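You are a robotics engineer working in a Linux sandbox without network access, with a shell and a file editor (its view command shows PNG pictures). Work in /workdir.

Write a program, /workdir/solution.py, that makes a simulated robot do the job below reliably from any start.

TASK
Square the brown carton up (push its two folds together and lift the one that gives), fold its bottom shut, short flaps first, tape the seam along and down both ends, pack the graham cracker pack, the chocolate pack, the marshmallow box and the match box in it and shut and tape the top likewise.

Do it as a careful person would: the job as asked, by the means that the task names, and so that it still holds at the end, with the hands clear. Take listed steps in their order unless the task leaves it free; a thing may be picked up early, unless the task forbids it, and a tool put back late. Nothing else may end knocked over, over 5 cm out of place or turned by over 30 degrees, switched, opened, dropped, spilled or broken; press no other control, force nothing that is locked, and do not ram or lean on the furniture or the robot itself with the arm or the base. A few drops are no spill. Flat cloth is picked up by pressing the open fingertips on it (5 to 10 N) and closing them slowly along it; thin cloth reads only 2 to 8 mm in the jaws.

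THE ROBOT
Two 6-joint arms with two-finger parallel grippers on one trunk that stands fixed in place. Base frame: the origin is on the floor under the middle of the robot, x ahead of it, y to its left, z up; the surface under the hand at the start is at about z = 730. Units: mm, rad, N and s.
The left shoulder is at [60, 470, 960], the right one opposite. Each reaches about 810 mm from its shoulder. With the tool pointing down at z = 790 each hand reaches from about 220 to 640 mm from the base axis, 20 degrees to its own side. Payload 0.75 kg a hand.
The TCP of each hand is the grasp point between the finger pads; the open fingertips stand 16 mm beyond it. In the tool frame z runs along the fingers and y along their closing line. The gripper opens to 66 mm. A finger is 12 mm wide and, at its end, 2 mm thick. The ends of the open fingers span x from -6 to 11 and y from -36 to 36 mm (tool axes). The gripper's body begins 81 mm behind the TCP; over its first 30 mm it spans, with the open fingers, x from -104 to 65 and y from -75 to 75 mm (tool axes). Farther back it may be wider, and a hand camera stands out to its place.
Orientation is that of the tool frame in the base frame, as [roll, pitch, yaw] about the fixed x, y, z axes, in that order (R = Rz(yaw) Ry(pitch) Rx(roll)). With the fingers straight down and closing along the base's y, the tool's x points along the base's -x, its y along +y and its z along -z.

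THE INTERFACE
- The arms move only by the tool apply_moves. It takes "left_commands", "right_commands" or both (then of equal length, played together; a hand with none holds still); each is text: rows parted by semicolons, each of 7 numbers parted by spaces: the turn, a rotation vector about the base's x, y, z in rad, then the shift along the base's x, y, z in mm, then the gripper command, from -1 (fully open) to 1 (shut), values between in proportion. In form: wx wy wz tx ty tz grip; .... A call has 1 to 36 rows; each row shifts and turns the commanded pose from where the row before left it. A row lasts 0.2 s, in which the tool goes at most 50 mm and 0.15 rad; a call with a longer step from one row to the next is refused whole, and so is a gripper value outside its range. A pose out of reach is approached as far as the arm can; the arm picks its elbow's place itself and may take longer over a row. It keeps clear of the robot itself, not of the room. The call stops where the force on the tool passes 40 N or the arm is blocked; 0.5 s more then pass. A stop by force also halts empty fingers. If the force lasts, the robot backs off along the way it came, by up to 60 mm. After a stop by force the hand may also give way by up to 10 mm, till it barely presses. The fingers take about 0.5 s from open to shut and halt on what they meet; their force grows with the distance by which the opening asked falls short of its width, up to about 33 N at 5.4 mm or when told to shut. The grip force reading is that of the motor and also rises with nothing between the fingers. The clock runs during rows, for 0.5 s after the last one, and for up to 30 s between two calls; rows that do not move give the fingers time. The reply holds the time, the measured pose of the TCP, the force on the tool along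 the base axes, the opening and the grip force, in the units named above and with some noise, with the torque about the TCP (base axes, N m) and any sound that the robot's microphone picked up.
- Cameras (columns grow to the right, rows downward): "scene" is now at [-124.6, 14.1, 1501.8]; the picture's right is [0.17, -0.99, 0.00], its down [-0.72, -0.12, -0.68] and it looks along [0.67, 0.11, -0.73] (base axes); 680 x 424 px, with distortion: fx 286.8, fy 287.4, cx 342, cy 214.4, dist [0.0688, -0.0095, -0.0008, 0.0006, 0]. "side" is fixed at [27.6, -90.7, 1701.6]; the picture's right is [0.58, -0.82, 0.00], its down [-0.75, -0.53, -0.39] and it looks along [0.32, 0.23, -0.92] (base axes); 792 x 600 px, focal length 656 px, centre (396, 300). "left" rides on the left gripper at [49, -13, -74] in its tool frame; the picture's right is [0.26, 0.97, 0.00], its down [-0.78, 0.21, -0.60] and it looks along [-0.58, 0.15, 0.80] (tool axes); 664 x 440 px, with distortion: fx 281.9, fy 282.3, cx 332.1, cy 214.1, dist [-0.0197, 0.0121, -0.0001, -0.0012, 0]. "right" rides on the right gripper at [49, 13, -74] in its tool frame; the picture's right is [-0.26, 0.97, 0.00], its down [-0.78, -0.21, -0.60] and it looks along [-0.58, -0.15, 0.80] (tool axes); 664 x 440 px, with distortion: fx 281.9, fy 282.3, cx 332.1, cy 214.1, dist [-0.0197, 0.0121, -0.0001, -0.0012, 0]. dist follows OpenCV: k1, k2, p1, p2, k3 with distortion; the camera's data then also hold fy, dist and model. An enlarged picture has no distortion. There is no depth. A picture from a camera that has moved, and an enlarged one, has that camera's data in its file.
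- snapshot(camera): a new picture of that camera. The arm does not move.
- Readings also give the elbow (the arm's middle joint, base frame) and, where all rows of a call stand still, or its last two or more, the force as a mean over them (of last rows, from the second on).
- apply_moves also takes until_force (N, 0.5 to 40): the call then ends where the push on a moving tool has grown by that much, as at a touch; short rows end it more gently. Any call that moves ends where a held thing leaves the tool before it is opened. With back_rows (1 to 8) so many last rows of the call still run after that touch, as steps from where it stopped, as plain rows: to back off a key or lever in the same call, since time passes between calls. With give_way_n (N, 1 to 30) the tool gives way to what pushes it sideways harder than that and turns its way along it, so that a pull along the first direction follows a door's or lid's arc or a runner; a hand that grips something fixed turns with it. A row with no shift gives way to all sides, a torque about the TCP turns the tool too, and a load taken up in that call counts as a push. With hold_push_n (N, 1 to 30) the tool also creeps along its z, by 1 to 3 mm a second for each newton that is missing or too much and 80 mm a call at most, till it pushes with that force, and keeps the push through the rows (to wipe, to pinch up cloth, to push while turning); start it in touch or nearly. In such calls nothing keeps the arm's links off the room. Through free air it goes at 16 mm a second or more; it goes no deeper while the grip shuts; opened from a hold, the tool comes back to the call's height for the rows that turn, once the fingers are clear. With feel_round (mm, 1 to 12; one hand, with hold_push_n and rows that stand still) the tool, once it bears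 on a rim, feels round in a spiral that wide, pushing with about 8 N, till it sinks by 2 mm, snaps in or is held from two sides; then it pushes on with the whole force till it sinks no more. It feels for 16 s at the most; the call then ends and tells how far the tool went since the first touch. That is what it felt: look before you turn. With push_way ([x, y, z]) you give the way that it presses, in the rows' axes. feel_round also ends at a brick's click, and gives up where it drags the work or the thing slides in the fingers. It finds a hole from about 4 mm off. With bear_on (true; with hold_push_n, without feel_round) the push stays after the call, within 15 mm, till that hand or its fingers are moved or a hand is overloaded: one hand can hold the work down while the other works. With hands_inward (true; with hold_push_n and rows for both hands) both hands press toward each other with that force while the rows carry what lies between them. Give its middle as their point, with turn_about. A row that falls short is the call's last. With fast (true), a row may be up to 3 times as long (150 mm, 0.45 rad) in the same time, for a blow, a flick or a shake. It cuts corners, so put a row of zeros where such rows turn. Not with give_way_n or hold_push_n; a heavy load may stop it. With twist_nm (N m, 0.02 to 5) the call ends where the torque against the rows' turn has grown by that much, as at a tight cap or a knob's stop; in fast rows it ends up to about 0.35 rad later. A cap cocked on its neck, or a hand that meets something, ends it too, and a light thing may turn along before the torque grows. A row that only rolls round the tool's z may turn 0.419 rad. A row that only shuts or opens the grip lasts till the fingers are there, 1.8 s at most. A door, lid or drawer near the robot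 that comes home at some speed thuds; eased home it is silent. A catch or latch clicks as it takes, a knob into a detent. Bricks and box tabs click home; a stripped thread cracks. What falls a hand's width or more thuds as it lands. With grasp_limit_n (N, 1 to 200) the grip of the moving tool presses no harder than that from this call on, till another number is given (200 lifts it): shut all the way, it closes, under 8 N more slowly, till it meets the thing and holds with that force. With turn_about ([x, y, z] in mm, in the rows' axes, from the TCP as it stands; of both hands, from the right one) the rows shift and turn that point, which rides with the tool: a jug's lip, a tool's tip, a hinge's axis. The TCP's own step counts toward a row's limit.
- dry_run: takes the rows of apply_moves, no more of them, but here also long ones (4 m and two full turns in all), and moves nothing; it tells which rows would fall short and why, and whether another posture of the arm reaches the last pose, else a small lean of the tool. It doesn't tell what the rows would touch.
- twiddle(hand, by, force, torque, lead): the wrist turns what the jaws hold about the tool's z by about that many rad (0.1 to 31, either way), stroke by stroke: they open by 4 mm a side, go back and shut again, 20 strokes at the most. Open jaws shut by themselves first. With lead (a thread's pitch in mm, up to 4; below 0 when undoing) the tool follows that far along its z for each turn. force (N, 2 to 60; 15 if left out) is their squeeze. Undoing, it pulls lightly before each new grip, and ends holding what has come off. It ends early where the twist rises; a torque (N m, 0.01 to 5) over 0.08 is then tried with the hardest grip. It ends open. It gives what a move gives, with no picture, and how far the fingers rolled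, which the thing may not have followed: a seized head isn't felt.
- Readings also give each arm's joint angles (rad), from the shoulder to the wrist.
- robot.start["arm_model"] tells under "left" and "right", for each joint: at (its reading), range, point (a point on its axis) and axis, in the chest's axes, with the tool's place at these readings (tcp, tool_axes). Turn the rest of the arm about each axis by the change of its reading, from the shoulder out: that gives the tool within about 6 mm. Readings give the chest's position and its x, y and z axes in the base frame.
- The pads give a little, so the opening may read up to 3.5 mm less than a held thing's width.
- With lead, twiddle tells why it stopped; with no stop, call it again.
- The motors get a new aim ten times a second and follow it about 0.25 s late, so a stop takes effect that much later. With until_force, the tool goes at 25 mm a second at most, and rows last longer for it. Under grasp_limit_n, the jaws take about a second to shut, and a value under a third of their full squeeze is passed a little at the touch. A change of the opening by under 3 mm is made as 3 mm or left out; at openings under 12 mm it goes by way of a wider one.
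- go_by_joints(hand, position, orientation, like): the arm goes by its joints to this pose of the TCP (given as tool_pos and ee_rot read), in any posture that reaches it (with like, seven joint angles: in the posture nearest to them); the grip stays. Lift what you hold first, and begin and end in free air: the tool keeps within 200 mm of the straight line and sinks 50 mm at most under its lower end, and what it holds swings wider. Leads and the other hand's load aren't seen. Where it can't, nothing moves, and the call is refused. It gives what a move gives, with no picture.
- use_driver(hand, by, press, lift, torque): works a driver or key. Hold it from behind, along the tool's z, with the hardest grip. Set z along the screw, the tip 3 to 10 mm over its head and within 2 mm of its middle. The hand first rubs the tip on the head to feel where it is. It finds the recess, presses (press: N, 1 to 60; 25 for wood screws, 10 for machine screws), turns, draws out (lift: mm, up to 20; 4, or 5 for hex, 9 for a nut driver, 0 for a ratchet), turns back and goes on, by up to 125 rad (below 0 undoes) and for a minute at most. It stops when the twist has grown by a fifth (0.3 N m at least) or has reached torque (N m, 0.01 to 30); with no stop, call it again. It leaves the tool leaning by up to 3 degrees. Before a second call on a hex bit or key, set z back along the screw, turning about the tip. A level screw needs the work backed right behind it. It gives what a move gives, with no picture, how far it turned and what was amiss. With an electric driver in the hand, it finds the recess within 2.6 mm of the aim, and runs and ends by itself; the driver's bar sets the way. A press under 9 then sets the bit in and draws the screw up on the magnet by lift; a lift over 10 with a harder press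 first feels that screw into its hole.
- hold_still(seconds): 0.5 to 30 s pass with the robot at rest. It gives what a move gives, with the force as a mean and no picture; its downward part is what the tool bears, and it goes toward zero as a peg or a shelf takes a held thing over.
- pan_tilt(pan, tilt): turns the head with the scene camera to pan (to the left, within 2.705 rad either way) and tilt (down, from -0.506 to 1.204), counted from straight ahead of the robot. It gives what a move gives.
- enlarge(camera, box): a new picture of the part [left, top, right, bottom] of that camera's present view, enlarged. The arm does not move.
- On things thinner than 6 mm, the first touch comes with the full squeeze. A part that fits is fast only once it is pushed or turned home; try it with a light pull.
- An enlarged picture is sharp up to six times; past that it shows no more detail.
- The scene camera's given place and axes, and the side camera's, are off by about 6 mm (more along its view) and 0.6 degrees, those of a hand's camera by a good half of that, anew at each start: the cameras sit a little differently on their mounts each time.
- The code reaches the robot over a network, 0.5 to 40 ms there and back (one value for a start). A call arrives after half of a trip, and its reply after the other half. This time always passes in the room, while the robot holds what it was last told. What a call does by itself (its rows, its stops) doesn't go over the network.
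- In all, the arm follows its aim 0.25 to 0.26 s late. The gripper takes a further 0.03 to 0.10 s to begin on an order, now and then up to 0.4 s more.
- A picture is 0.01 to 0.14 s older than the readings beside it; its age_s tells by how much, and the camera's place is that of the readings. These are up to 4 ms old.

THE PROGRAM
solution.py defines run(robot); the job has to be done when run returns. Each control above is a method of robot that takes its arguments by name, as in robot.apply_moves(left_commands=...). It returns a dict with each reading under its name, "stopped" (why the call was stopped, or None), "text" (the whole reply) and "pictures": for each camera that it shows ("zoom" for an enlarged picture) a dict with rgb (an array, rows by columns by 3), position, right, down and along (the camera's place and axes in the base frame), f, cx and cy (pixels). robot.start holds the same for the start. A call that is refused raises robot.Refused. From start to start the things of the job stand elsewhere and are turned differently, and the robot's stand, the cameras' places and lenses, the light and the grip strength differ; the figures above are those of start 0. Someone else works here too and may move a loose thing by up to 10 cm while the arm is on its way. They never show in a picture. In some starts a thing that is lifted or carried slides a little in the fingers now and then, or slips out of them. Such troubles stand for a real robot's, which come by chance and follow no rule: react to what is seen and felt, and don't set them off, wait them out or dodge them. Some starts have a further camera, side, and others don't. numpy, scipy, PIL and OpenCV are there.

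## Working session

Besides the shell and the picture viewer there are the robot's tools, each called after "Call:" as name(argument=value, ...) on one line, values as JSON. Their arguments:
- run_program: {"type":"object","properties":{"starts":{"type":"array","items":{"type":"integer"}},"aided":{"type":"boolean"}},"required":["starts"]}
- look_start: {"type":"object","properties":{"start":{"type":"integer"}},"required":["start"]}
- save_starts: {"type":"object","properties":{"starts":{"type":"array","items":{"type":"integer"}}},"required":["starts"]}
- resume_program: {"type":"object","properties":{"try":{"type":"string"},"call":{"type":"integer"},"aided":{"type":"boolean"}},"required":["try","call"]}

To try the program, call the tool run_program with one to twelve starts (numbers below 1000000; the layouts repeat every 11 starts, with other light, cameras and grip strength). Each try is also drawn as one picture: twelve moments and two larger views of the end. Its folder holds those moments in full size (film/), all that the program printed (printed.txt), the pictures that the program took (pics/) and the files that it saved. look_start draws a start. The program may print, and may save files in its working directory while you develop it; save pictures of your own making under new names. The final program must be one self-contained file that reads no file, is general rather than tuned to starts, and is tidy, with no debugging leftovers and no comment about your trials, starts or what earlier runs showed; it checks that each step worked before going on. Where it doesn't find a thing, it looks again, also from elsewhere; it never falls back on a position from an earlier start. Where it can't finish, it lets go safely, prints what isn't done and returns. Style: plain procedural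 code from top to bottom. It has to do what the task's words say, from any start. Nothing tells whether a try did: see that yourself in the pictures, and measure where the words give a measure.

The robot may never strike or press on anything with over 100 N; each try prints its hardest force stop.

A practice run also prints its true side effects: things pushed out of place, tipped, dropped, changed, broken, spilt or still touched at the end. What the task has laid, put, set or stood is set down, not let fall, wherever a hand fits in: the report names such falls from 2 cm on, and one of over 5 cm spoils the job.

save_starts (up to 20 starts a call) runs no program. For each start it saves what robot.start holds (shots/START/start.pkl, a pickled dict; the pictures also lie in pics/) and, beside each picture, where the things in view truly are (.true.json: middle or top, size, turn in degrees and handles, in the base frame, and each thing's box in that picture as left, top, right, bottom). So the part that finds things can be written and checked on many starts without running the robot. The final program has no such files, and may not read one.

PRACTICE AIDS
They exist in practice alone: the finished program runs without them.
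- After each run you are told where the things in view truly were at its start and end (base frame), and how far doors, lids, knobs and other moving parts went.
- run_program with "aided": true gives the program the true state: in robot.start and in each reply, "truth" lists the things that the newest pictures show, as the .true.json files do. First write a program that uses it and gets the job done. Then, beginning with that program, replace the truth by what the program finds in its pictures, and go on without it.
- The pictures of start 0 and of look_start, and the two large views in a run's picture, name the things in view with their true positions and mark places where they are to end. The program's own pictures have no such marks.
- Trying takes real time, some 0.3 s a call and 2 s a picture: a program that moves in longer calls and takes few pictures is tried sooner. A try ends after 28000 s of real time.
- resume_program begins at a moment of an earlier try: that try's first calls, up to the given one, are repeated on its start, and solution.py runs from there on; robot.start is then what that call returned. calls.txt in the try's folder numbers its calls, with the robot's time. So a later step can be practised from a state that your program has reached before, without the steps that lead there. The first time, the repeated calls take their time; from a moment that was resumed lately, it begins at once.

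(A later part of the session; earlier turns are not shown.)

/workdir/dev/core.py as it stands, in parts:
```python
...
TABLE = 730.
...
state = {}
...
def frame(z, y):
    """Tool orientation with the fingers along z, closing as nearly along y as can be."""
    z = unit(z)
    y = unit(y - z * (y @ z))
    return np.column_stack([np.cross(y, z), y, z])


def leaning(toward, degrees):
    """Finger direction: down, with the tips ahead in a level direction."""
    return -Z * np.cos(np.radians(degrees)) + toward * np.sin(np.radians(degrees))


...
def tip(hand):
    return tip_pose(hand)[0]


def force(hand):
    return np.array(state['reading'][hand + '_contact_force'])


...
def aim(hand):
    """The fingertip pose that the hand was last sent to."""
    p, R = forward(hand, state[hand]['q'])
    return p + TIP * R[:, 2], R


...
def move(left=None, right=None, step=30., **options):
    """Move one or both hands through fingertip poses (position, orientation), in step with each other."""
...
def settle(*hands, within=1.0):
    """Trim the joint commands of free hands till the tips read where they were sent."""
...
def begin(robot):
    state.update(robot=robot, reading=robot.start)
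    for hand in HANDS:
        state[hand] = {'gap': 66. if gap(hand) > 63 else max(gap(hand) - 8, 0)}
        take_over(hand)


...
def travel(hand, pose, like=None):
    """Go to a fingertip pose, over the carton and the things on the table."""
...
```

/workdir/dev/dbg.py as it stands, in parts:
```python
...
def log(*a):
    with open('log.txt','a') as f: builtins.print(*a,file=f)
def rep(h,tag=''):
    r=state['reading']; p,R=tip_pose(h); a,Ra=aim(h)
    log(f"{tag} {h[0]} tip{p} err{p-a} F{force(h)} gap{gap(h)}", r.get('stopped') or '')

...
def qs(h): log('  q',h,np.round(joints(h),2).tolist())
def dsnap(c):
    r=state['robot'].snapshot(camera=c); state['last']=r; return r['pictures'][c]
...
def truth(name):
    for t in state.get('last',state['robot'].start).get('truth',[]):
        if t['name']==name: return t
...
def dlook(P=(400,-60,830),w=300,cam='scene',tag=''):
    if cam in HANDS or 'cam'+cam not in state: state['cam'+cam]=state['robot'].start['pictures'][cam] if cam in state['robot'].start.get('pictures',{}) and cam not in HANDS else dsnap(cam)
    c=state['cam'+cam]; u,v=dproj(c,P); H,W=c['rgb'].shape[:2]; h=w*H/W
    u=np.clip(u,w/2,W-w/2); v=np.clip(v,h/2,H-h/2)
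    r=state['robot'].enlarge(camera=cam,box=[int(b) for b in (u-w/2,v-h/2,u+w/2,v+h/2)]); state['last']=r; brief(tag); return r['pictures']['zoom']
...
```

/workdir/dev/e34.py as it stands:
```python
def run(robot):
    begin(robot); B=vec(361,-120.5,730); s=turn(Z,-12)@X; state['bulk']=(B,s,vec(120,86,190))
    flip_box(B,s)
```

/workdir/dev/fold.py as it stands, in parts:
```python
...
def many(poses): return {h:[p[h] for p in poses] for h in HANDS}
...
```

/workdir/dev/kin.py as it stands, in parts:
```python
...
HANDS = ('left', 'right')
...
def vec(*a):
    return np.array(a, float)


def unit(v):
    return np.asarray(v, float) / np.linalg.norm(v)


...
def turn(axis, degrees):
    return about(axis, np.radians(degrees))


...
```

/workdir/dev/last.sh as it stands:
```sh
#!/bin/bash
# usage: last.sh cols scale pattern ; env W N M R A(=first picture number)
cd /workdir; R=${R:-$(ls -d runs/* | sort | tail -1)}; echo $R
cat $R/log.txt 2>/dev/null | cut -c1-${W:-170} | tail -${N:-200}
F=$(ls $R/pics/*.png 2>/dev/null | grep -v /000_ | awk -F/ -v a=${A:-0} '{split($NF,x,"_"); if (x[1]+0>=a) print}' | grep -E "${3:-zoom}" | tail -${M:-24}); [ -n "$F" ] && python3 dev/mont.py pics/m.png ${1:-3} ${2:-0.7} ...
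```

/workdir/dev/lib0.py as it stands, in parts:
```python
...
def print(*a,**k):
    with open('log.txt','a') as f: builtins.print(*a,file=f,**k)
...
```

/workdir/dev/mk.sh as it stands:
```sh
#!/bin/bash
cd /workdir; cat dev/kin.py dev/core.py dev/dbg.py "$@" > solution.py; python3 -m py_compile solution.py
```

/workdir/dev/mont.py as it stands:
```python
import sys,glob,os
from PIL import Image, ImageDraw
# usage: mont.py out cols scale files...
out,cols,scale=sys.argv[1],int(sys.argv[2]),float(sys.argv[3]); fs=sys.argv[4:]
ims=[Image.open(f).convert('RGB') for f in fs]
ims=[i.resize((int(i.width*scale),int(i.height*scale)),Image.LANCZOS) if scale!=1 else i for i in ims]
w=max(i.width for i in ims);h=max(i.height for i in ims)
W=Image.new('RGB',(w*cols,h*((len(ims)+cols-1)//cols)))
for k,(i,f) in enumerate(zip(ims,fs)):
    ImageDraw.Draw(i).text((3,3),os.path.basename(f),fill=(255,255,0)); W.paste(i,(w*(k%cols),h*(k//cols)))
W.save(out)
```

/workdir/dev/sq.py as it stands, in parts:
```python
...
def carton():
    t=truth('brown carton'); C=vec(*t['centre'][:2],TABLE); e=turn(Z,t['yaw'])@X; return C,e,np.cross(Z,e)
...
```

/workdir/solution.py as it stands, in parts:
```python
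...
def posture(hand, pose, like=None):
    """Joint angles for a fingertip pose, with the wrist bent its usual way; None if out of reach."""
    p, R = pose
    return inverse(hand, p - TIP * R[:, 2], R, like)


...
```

```bash
cd /workdir; dev/last.sh 4 0.45 | sed 's/ [bfrl]bf.*//' | grep -v '  q '
```

```text
runs/076_start10
clamped l tip[389.7 -33.1 843.1] err[12.1  9.2 -4.9] F[-1.3 16.1  1.9] gap0.0 
 r tip[ 346.5 -205.   843.2] err[ 2.2 -6.2 -4.8] F[ -6.9 -15.3   2.1] gap0.0 
   T clamped C[375, -42, 861] yaw168 tilt90
lifted l tip[377.4 -41.9 933.5] err[-0.2  0.4 -2.5] F[ 0.6 -0.3 -2.7] gap0.0 
 r tip[ 344.7 -198.5  929.1] err[ 0.3  0.2 -0.9] F[-0.3 -0.6 -2.7] gap0.0 
   T lifted C[374, -42, 861] yaw168 tilt90
30 half 77.0 l tip[377.2 -45.8 933.2] err[ 0.2 -0.6 -2.8] F[ 4.9 -3.9 -2.4] gap0.0 
 r tip[ 345.5 -194.5  929.2] err[ 0.5  1.3 -0.8] F[ 0.4 -0.7  2.9] gap0.0 
   T 30 half 77.0 C[374, -42, 861] yaw168 tilt90
60 half 74.0 l tip[378.1 -49.2 936.5] err[ 1.7 -1.1  0.5] F[-3.3  2.6  2.1] gap0.0 
 r tip[ 347.7 -191.2  930.2] err[2.1 1.7 0.2] F[-2.8 -0.8  3. ] gap0.0 
   T 60 half 74.0 C[374, -42, 861] yaw168 tilt90
90 half 71.0 l tip[376.4 -50.6 935.9] err[ 0.6  0.4 -0.1] F[-5.3  3.3  2.7] gap0.0 
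 r tip[ 348.7 -188.   930.6] err[2.5 1.9 0.6] F[-3.  -0.7  2.3] gap0.0 
   T 90 half 71.0 C[374, -42, 861] yaw168 tilt90
120 half 68.0 l tip[374.5 -55.1 937.9] err[-0.6 -1.1  1.9] F[-6.3  4.   3.7] gap0.0 
 r tip[ 349.3 -185.9  931.1] err[2.5 1.1 1.1] F[-0.4  0.4 -3.5] gap0.0 
   T 120 half 68.0 C[378, -42, 861] yaw167 tilt90
150 half 65.0 l tip[373.8 -57.3 934. ] err[-0.7 -0.3 -2. ] F[ 6.5 -5.  -1.1] gap0.0 
 r tip[ 349.  -183.4  930.3] err[1.5 0.6 0.3] F[ 5.   0.6 -2.5] gap0.0 
   T 150 half 65.0 C[384, -45, 861] yaw166 tilt90
180 half 62.0 l tip[374.9 -59.5 932.8] err[ 1.   0.4 -3.2] F[ 5.5 -4.1 -3.5] gap0.0 
 r tip[ 349.  -179.5  930.2] err[0.9 1.6 0.2] F[ 5.   1.1 -2.1] gap0.0 
   T 180 half 62.0 C[385, -45, 861] yaw166 tilt90
   STOP stopped in row 7 (right hand): the force on the tool passed its limit at 45 N (the readings are from after the stop); the commanded pose is now the measured one [
low l tip[379.  -65.2 927.8] err[-0.1 -0.1  0. ] F[ 0.2 -1.2  5.1] gap0.0 
 r tip[ 352.8 -169.3  921.7] err[ 0. -0. -0.] F[ 1.5 -0.5  3.5] gap0.0 
   T low C[387, -35, 861] yaw166 tilt90
   STOP stopped in row 11 (right hand): the force on the tool passed its limit at 40 N (the readings are from after the stop); the commanded pose is now the measured one 
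down l tip[382.9 -66.3 927.4] err[-0.1 -0.1  0. ] F[-0.3 -1.   5.2] gap0.0 
 r tip[ 355.2 -165.1  923.4] err[-0.  0. -0.] F[ 0.9 -0.5  3.3] gap0.0 
   T down C[389, -30, 860] yaw166 tilt90
   STOP stopped in row 8 (right hand): the force on the tool passed its limit at 42 N (the readings are from after the stop); the commanded pose is now the measured one [
free l tip[391.7  25.4 928.7] err[-0.5 -0.8 -1.3] F[ 5.3 -3.7 -2.3] gap0.0 
 r tip[ 330.8 -264.9  930.7] err[1.  2.3 0.7] F[ 5.   0.1 -2.6] gap0.0 
   T free C[389, -23, 861] yaw165 tilt90
```

View /workdir/pics/m.png

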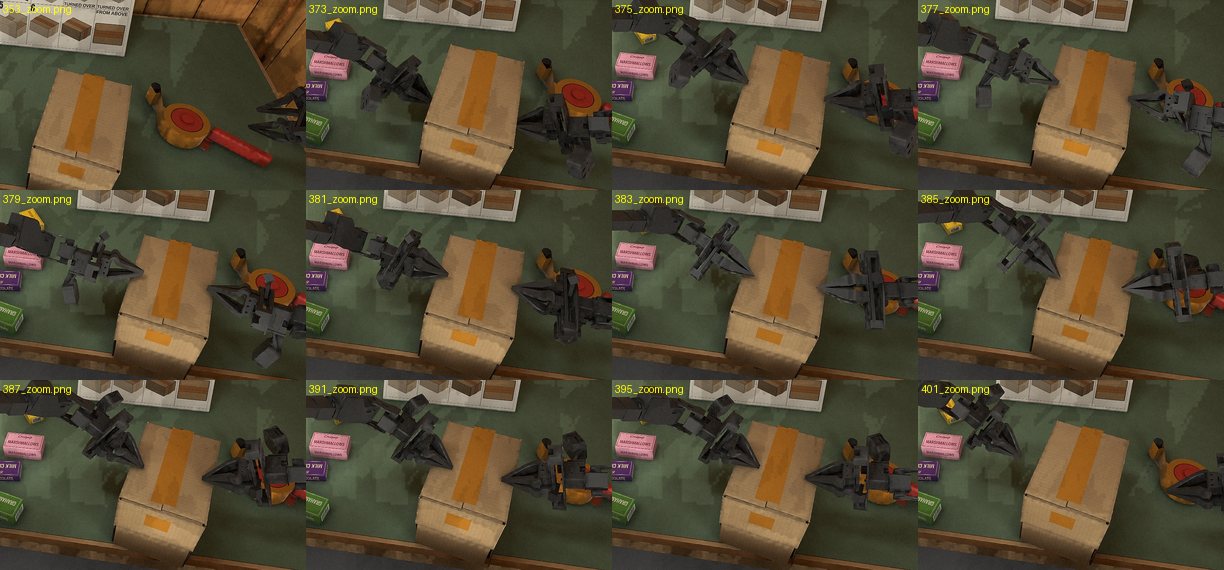

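```bash
cd /workdir; cat > dev/e35.py <<'E'
def zs():
    dsnap('scene'); a,b=truth('brown carton'),truth('brown carton back wall')
    return vec(a['centre'][2] if a else 0,b['centre'][2] if b else 0,tip('left')[2],tip('right')[2])
def run(robot):
    begin(robot); B=vec(361,-120.5,730); s=turn(Z,-12)@X; w=np.cross(Z,s); state['bulk']=(B,s,vec(120,86,190))
    state['left']['gap']=0; state['right']['gap']=0
    squeeze=lambda: (tip('left')-aim('left')[0]-tip('right')+aim('right')[0])@w
    def V(z,half,lean,roll,rise=0):
        return {h:(B+(z+rise*(h=='left'))*Z+sg*half*w,frame(leaning(-sg*w,lean),Z)@turn(Z,sg*roll)) for h,sg in zip(HANDS,(1,-1))}
    for h,(p,R) in V(200,125,45,0).items(): travel(h,(p,R))
    for lean,roll in ((20,0),(30,0),(45,0),(55,0),(65,0),(75,0),(90,0),(80,-90),(65,-90),(45,-90)):
      for sq in (6,16):
        try:
            move(**V(135,110,lean,roll)); move(**V(135,98,lean,roll)); settle(*HANDS)
            for half in np.arange(92,66,-2.):
                move(**V(135,half,lean,roll),step=4)
                if squeeze()>sq: break
            a=zs(); f=force('right')@w; move(**V(165,half,lean,roll,5),step=10); b=zs()
            log(lean,roll,'sq',sq,'half',half,'F %.0f %.0f'%(f,force('right')@w),'wall rise',(b-a)[:2],'tip rise',(b-a)[2:].round())
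            move(**V(132,half,lean,roll),step=4); move(**V(135,110,lean,roll),step=6)
        except Trouble: log('no',lean,roll)
E
dev/mk.sh dev/fold.py dev/e35.py; python3 -W ignore dev/mock.py 10 v | grep -E 'mock|no'
```

```text
Traceback (most recent call last):
  File "/workdir/dev/mock.py", line 27, in <module>
    rb=Rb(); G['run'](rb); print('mock ok',rb.n,'calls',rb.r['t'],'s')
             ~~~~~~~~^^^^
  File "solution.py", line 476, in run
    for h,(p,R) in V(200,125,45,0).items(): travel(h,(p,R))
                                            ~~~~~~^^^^^^^^^
  File "solution.py", line 325, in travel
    raise Trouble('a pose is out of reach')
Trouble: a pose is out of reach
```

Call:
resume_program(try="064_start10", call=302, aided=true)

```text
start 10: the program crashed; ended at 456 s after 2 calls; force stops 0; side effects: none; picture: runs/077_start10/film.png
truly, at the start (base frame, mm): brown carton middle [460.0, 10.0, 732.0], turned -90.0 degrees; graham cracker pack middle [320.0, 268.0, 750.0], turned 77.0 degrees; brown carton inside top [415.0, 10.0, 813.0], turned -90.0 degrees; chocolate pack middle [426.0, 298.0, 743.0], turned 97.0 degrees; marshmallow box middle [516.0, 245.0, 751.0], turned -89.0 degrees; match box middle [670.0, 260.0, 743.0], turned 36.0 degrees; brown carton front bottom flap middle [369.0, 10.0, 732.0], turned to 0.0 degrees (shut 90.0, open 0.0); brown carton left bottom flap middle [373.0, 45.0, 738.0], turned to 0.0 degrees (shut 90.0, open 0.0); brown carton back bottom flap middle [369.0, -150.0, 741.0], turned to 0.0 degrees (shut 90.0, open 0.0); brown carton left wall middle [460.0, 45.0, 738.0], turned to 2.0 degrees (shut 90.0, open 0.0); brown carton back wall middle [460.0, -150.0, 741.0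], turned to 178.0 degrees (shut 90.0, open 0.0); brown carton right bottom flap middle [373.0, -185.0, 735.0], turned to -0.0 degrees (shut 90.0, open 0.0); brown carton left top flap middle [547.0, 45.0, 738.0], turned to 0.0 degrees (shut 90.0, open 0.0); brown carton front top flap middle [551.0, 10.0, 732.0], turned to 0.0 degrees (shut 90.0, open 0.0); brown carton back top flap middle [551.0, -150.0, 741.0], turned to 0.0 degrees (shut 90.0, open 0.0)
truly, at the end (base frame, mm): brown carton middle [376.0, -38.0, 861.0], turned 168.0 degrees; graham cracker pack middle [320.0, 268.0, 750.0], turned 77.0 degrees; brown carton inside top [359.0, -118.0, 906.0], turned 168.0 degrees; chocolate pack middle [426.0, 298.0, 743.0], turned 97.0 degrees; marshmallow box middle [516.0, 245.0, 751.0], turned -89.0 degrees; match box middle [670.0, 260.0, 743.0], turned 36.0 degrees; red tape gun middle [476.0, -434.0, 759.0], turned 58.0 degrees; brown carton back wall middle [345.0, -199.0, 861.0], turned to 88.9 degrees (shut 90.0, open 0.0); brown carton back top flap middle [345.0, -198.0, 770.0], turned to 2.1 degrees (shut 90.0, open 0.0); brown carton front bottom flap middle [367.0, -78.0, 912.0], turned to 90.2 degrees (shut 90.0, open 0.0); brown carton back bottom flap middle [353.0, -159.0, 912.0], turned to 90.3 degrees (shut 90.0, open 0.0); brown carton left wall middle [475.0, -143.0, 861.0], turned to 91.1 degrees (shut 90.0, open 0.0); brown carton right bottom flap middle [286.0, -102.0, 908.0], turned to 90.1 degrees (shut 90.0, open 0.0); brown carton left bottom flap middle [435.0, -136.0, 908.0], turned to 90.1 degrees (shut 90.0, open 0.0); brown carton left top flap middle [475.0, -143.0, 774.0], turned to 0.0 degrees (shut 90.0, open 0.0); brown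 carton front top flap middle [376.0, -39.0, 770.0], turned to 1.1 degrees (shut 90.0, open 0.0)
truly, parts that move: brown carton front bottom flap turns from 90 (shut) to 0 (open) degrees: 0 at the start, 0 to 90.2 on the way, 90.2 at the end; brown carton left bottom flap turns from 90 (shut) to 0 (open) degrees: 0 at the start, 0 to 90.1 on the way, 90.1 at the end; brown carton back bottom flap turns from 90 (shut) to 0 (open) degrees: 0 at the start, 0 to 90.3 on the way, 90.3 at the end; brown carton left wall turns from 90 (shut) to 0 (open) degrees: 2 at the start, 2 to 91.1 on the way, 91.1 at the end; brown carton back wall turns from 90 (shut) to 0 (open) degrees: 178 at the start, 88.9 to 178 on the way, 88.9 at the end; brown carton right bottom flap turns from 90 (shut) to 0 (open) degrees: -0 at the start, -0 to 90.1 on the way, 90.1 at the end; brown carton left top flap turns from 90 (shut) to 0 (open) degrees: 0 at the start, 0 to 0 on the way, 0 at the end; brown carton front top flap turns from 90 (shut) to 0 (open) degrees: 0 at the start, 0 to 1.1 on the way, 1.1 at the end
Traceback (most recent call last):
  File "solution.py", line 476, in run
    for h,(p,R) in V(200,125,45,0).items(): travel(h,(p,R))
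                                            ~~~~~~^^^^^^^^^
  File "solution.py", line 325, in travel
    raise Trouble('a pose is out of reach')
<run_path>.Trouble: a pose is out of reach
```

```bash
cd /workdir; dev/last.sh 4 0.45 nothing
```

```text
runs/077_start10
```

```bash
cd /workdir; sed -i 's/frame(leaning(-sg\*w,lean),Z)/frame(leaning(-sg*w,lean),-sg*Z)/' dev/e35.py; dev/mk.sh dev/fold.py dev/e35.py; python3 -W ignore dev/mock.py 10 v | grep -E 'mock|no'
```

```text
mock ok 362 calls 345.2 s
```

Call:
resume_program(try="064_start10", call=302, aided=true)

```text
start 10: the program ran to its end; ended at 765 s after 343 calls; force stops 0; side effects: none; picture: runs/078_start10/film.png
truly, at the start (base frame, mm): brown carton middle [460.0, 10.0, 732.0], turned -90.0 degrees; graham cracker pack middle [320.0, 268.0, 750.0], turned 77.0 degrees; brown carton inside top [415.0, 10.0, 813.0], turned -90.0 degrees; chocolate pack middle [426.0, 298.0, 743.0], turned 97.0 degrees; marshmallow box middle [516.0, 245.0, 751.0], turned -89.0 degrees; match box middle [670.0, 260.0, 743.0], turned 36.0 degrees; brown carton front bottom flap middle [369.0, 10.0, 732.0], turned to 0.0 degrees (shut 90.0, open 0.0); brown carton left bottom flap middle [373.0, 45.0, 738.0], turned to 0.0 degrees (shut 90.0, open 0.0); brown carton back bottom flap middle [369.0, -150.0, 741.0], turned to 0.0 degrees (shut 90.0, open 0.0); brown carton left wall middle [460.0, 45.0, 738.0], turned to 2.0 degrees (shut 90.0, open 0.0); brown carton back wall middle [460.0, -150.0, 741.0], turned to 178.0 degrees (shut 90.0, open 0.0); brown carton right bottom flap middle [373.0, -185.0, 735.0], turned to -0.0 degrees (shut 90.0, open 0.0); brown carton left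 top flap middle [547.0, 45.0, 738.0], turned to 0.0 degrees (shut 90.0, open 0.0); brown carton front top flap middle [551.0, 10.0, 732.0], turned to 0.0 degrees (shut 90.0, open 0.0); brown carton back top flap middle [551.0, -150.0, 741.0], turned to 0.0 degrees (shut 90.0, open 0.0)
truly, at the end (base frame, mm): brown carton middle [404.0, -47.0, 861.0], turned 168.0 degrees; graham cracker pack middle [320.0, 268.0, 750.0], turned 77.0 degrees; brown carton inside top [387.0, -127.0, 906.0], turned 168.0 degrees; chocolate pack middle [426.0, 298.0, 743.0], turned 97.0 degrees; marshmallow box middle [516.0, 245.0, 751.0], turned -89.0 degrees; match box middle [670.0, 260.0, 743.0], turned 36.0 degrees; brown carton back wall middle [373.0, -208.0, 861.0], turned to 89.0 degrees (shut 90.0, open 0.0); brown carton back bottom flap middle [381.0, -168.0, 912.0], turned to 90.0 degrees (shut 90.0, open 0.0); brown carton front bottom flap middle [396.0, -87.0, 912.0], turned to 89.9 degrees (shut 90.0, open 0.0); brown carton front top flap middle [404.0, -47.0, 770.0], turned to 0.6 degrees (shut 90.0, open 0.0); brown carton back top flap middle [373.0, -207.0, 770.0], turned to 0.1 degrees (shut 90.0, open 0.0); brown carton right bottom flap middle [314.0, -111.0, 908.0], turned to 89.7 degrees (shut 90.0, open 0.0); brown carton right wall middle [274.0, -103.0, 861.0], turned to 91.0 degrees (shut 90.0, open 0.0); brown carton left bottom flap middle [463.0, -144.0, 908.0], turned to 89.7 degrees (shut 90.0, open 0.0); brown carton right top flap middle [274.0, -103.0, 774.0], turned to 0.0 degrees (shut 90.0, open 0.0); brown carton left wall middle [503.0, -152.0, 861.0], turned to 91.0 degrees (shut 90.0, open 0.0)
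truly, parts that move: brown carton front bottom flap turns from 90 (shut) to 0 (open) degrees: 0 at the start, 0 to 90.2 on the way, 89.9 at the end; brown carton left bottom flap turns from 90 (shut) to 0 (open) degrees: 0 at the start, 0 to 90.1 on the way, 89.7 at the end; brown carton back bottom flap turns from 90 (shut) to 0 (open) degrees: 0 at the start, 0 to 90.3 on the way, 90 at the end; brown carton left wall turns from 90 (shut) to 0 (open) degrees: 2 at the start, 2 to 91.1 on the way, 91 at the end; brown carton back wall turns from 90 (shut) to 0 (open) degrees: 178 at the start, 88.9 to 178 on the way, 89 at the end; brown carton right bottom flap turns from 90 (shut) to 0 (open) degrees: -0 at the start, -0 to 90.1 on the way, 89.7 at the end; brown carton left top flap turns from 90 (shut) to 0 (open) degrees: 0 at the start, 0 to 0 on the way, 0 at the end; brown carton front top flap turns from 90 (shut) to 0 (open) degrees: 0 at the start, -0.2 to 2.6 on the way, 0.6 at the end
```

```bash
cd /workdir; dev/last.sh 4 0.45 nothing
```

```text
runs/078_start10
20 0 sq 6 half 86.0 F -10 -5 wall rise [32. 30.] tip rise [32. 30.]
20 0 sq 16 half 82.0 F -17 -8 wall rise [33. 28.] tip rise [33. 28.]
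30 0 sq 6 half 80.0 F -10 -6 wall rise [29. 30.] tip rise [29. 29.]
30 0 sq 16 half 76.0 F -18 -8 wall rise [30. 28.] tip rise [30. 27.]
45 0 sq 6 half 82.0 F -8 -4 wall rise [25. 30.] tip rise [32. 30.]
45 0 sq 16 half 76.0 F -20 -12 wall rise [25. 29.] tip rise [25. 28.]
55 0 sq 6 half 82.0 F -12 -8 wall rise [24. 20.] tip rise [29. 30.]
55 0 sq 16 half 78.0 F -17 -12 wall rise [23. 23.] tip rise [28. 29.]
65 0 sq 6 half 84.0 F -10 -8 wall rise [0. 0.] tip rise [35. 31.]
65 0 sq 16 half 80.0 F -14 -12 wall rise [0. 0.] tip rise [33. 30.]
75 0 sq 6 half 86.0 F -13 -4 wall rise [ 9. 29.] tip rise [31. 29.]
75 0 sq 16 half 80.0 F -20 -13 wall rise [14. 28.] tip rise [29. 28.]
90 0 sq 6 half 88.0 F -12 -6 wall rise [21. 26.] tip rise [29. 31.]
90 0 sq 16 half 82.0 F -22 -15 wall rise [24. 28.] tip rise [24. 29.]
80 -90 sq 6 half 88.0 F -12 -5 wall rise [19. 22.] tip rise [28. 28.]
80 -90 sq 16 half 84.0 F -21 -13 wall rise [24. 30.] tip rise [24. 31.]
65 -90 sq 6 half 88.0 F -11 -8 wall rise [0. 0.] tip rise [33. 31.]
65 -90 sq 16 half 84.0 F -16 -10 wall rise [ 0. -1.] tip rise [36. 31.]
45 -90 sq 6 half 88.0 F -9 -7 wall rise [0. 0.] tip rise [34. 30.]
45 -90 sq 16 half 82.0 F -15 -12 wall rise [0. 1.] tip rise [31. 31.]
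```

```bash
cd /workdir
cat > dev/flip.py <<'E'
def clamp(centre,s,swung,half,rise=0):
    """Both hands' shut fingers with their flat backs on the long walls of the carton."""
    w=np.cross(Z,s); back=turn(w,swung)@Z; a=np.radians(24)
    return {h:(centre-half*u+(h=='left')*rise*Z,frame(u*np.sin(a)-back*np.cos(a),w)) for h,u in zip(HANDS,(-w,w))}
def quarter(P0,s0,P1,s1,a0,top):
    L=lambda tag: (rep('left',tag),rep('right'),dlook((380,-100,880),260,tag=tag))
    squeeze=lambda s: (tip('left')-aim('left')[0]-tip('right')+aim('right')[0])@np.cross(Z,s)
    state['left']['gap']=state['right']['gap']=0
    for h,(p,R) in clamp(P0,s0,a0,115).items(): travel(h,(p,R))
    move(**clamp(P0,s0,a0,100),step=15); settle(*HANDS); qs('right'); qs('left')
    for half in np.arange(94,66,-2.):
        move(**clamp(P0,s0,a0,half),step=4)
        if squeeze(s0)>13: break
    def at(t):
        p=P0+(P1-P0)*t; p[2]=TABLE+top
        return clamp(p,unit(s0+(s1-s0)*t),a0-90*t,half,4)
    L('clamped'); move(**at(0),step=10)
    for t in (1/3,2/3,1):
        move(**many([at(t-1/6),at(t)]),step=20); L('%.1f half %.1f'%(t,half))
        half+=np.clip(squeeze(unit(s0+(s1-s0)*t))-13,-6,6)/2
    qs('right'); qs('left')
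    move(**clamp(P1+20*Z,s1,a0-90,half,3),step=10); move(**clamp(P1-3*Z,s1,a0-90,half),step=4); L('down')
    move(**clamp(P1,s1,a0-90,115),step=8); L('free')
def flip_box(B,s):
    B1=vec(375,-50,TABLE); s1=turn(Z,-5)@X
    quarter(B+122*Z,s,B1+118.5*Z,s1,10,182)
    move(**clamp(B1+160*Z,s1,-80,135)); move(**many([clamp(B1+160*Z,s1,a,135) for a in (-60,-30,0,25)])); del state['bulk']
    quarter(B1+163*Z,s1,B1-30*s1+62*Z,s1,25,190)
    move(**clamp(B1-30*s1+200*Z,s1,-40,140)); dlook((380,-100,880),260,tag='end')
E
dev/mk.sh dev/fold.py dev/flip.py dev/e34.py; python3 -W ignore dev/mock.py 10 v | grep -E 'mock|  q|Trou|line'
```

```text
Traceback (most recent call last):
  File "/workdir/dev/mock.py", line 27, in <module>
    rb=Rb(); G['run'](rb); print('mock ok',rb.n,'calls',rb.r['t'],'s')
             ~~~~~~~~^^^^
  File "solution.py", line 498, in run
    flip_box(B,s)
    ~~~~~~~~^^^^^
  File "solution.py", line 492, in flip_box
    quarter(B+122*Z,s,B1+118.5*Z,s1,10,182)
    ~~~~~~~^^^^^^^^^^^^^^^^^^^^^^^^^^^^^^^^
  File "solution.py", line 489, in quarter
    move(**clamp(P1,s1,a0-90,115),step=8); L('free')
    ~~~~^^^^^^^^^^^^^^^^^^^^^^^^^^^^^^^^^
  File "solution.py", line 242, in move
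    raise Trouble('a pose is out of reach')
Trouble: a pose is out of reach
```

```bash
cd /workdir; python3 -W ignore - <<'E'
exec(open('/workdir/solution.py').read())
for B,sk,z in (((361,-120),12,122),((375,-50),5,118),((375,-50),5,190),((345,-45),5,62),((390,-45),5,62)):
    s=turn(Z,-sk)@X; print(B,z)
    for a in (40,30,20,10,0,-30,-60,-70,-80):
        o=[]
        for h,(p,R) in clamp(vec(*B,730+z),s,a,100).items():
            q=posture(h,(p,R)); o.append('-' if q is None else np.round(q,1).tolist())
        print('  ',a,*o)
E
```

```text
(361, -120) 122
   40 - [0.3, 0.5, 1.8, 0.7, 1.3, 0.3]
   30 - [0.4, 0.4, 1.9, 0.7, 1.2, 0.3]
   20 [-0.8, 1.0, 0.7, -0.5, 1.5, -0.6] [0.4, 0.3, 2.0, 0.7, 1.0, 0.3]
   10 [-0.8, 0.9, 0.9, -0.5, 1.3, -0.5] [0.5, 0.2, 2.1, 0.6, 0.8, 0.3]
   0 [-0.9, 0.7, 1.2, -0.4, 1.0, -0.5] [0.6, 0.1, 2.2, 0.5, 0.6, 0.4]
   -30 [-1.0, 0.5, 1.6, 0.1, 0.3, -0.8] [0.8, 0.0, 2.5, -1.4, 0.2, 2.3]
   -60 [-1.1, 0.6, 1.9, 2.2, 0.5, -2.8] -
   -70 [-1.2, 0.6, 1.9, 2.4, 0.7, -2.9] -
   -80 [-1.2, 0.7, 1.9, 2.5, 1.0, -2.9] -
(375, -50) 118
   40 [-0.6, 1.0, 0.8, -0.7, 1.7, -0.6] [0.5, 0.6, 1.5, 0.7, 1.4, 0.4]
   30 [-0.7, 0.8, 1.0, -0.6, 1.5, -0.6] [0.5, 0.5, 1.6, 0.7, 1.2, 0.4]
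   20 [-0.7, 0.7, 1.2, -0.6, 1.3, -0.5] [0.6, 0.4, 1.7, 0.6, 1.1, 0.4]
   10 [-0.7, 0.6, 1.4, -0.5, 1.1, -0.5] [0.6, 0.4, 1.8, 0.6, 0.9, 0.4]
   0 [-0.8, 0.5, 1.5, -0.4, 0.8, -0.5] [0.7, 0.3, 1.9, 0.5, 0.7, 0.4]
   -30 [-0.9, 0.4, 1.9, 0.4, 0.2, -1.1] [0.9, 0.2, 2.2, -1.1, 0.2, 1.9]
   -60 [-1.1, 0.5, 2.1, 2.3, 0.6, -2.9] [1.1, 0.4, 2.4, -2.2, 0.8, 3.0]
   -70 [-1.1, 0.6, 2.1, 2.4, 0.9, -2.9] -
   -80 [-1.2, 0.7, 2.1, 2.4, 1.1, -3.0] -
(375, -50) 190
   40 [-0.6, 0.9, 0.7, -0.7, 1.8, -0.8] [0.5, 0.5, 1.4, 0.7, 1.6, 0.6]
   30 [-0.7, 0.8, 0.9, -0.6, 1.6, -0.7] [0.5, 0.4, 1.5, 0.6, 1.4, 0.5]
   20 [-0.7, 0.6, 1.1, -0.5, 1.4, -0.6] [0.6, 0.3, 1.6, 0.6, 1.2, 0.5]
   10 [-0.7, 0.5, 1.3, -0.5, 1.2, -0.6] [0.6, 0.2, 1.7, 0.5, 1.1, 0.5]
   0 [-0.8, 0.4, 1.4, -0.4, 1.0, -0.5] [0.7, 0.2, 1.9, 0.4, 0.9, 0.5]
   -30 [-0.9, 0.3, 1.8, 0.2, 0.4, -0.9] [0.9, 0.0, 2.1, -0.4, 0.4, 1.2]
   -60 [-1.1, 0.3, 2.1, 2.0, 0.5, -2.6] [1.1, 0.1, 2.4, -2.0, 0.7, 2.7]
   -70 [-1.1, 0.4, 2.1, 2.2, 0.7, -2.7] [1.1, 0.2, 2.4, -2.1, 0.9, 2.8]
   -80 [-1.2, 0.4, 2.1, 2.3, 1.0, -2.8] [1.2, 0.3, 2.4, -2.2, 1.1, 2.9]
(345, -45) 62
   40 [-0.7, 1.0, 1.1, -0.7, 1.5, -0.5] [0.5, 0.7, 1.6, 0.8, 1.3, 0.3]
   30 [-0.7, 0.8, 1.3, -0.7, 1.3, -0.5] [0.6, 0.6, 1.7, 0.7, 1.1, 0.3]
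   20 [-0.7, 0.7, 1.4, -0.6, 1.1, -0.4] [0.6, 0.5, 1.9, 0.7, 0.9, 0.3]
   10 [-0.8, 0.6, 1.6, -0.6, 0.9, -0.4] [0.7, 0.4, 2.0, 0.7, 0.7, 0.3]
   0 [-0.8, 0.6, 1.7, -0.5, 0.7, -0.4] [0.7, 0.4, 2.1, 0.7, 0.5, 0.3]
   -30 [-1.0, 0.5, 2.0, 1.4, 0.1, -2.2] [1.0, 0.3, 2.3, -2.1, 0.2, 3.0]
   -60 - -
   -70 - -
   -80 - -
(390, -45) 62
   40 [-0.6, 1.1, 0.8, -0.7, 1.6, -0.6] [0.5, 0.8, 1.4, 0.7, 1.4, 0.4]
   30 [-0.6, 1.0, 1.0, -0.6, 1.4, -0.5] [0.5, 0.7, 1.6, 0.7, 1.2, 0.3]
   20 [-0.7, 0.8, 1.2, -0.6, 1.2, -0.4] [0.5, 0.6, 1.7, 0.7, 1.0, 0.3]
   10 [-0.7, 0.7, 1.4, -0.5, 1.0, -0.4] [0.6, 0.5, 1.8, 0.6, 0.8, 0.3]
   0 [-0.8, 0.7, 1.5, -0.5, 0.8, -0.3] [0.6, 0.5, 1.9, 0.6, 0.6, 0.3]
   -30 [-0.9, 0.5, 1.9, 0.7, 0.1, -1.4] [0.9, 0.4, 2.2, -2.1, 0.2, 2.9]
   -60 - -
   -70 - -
   -80 - -
```

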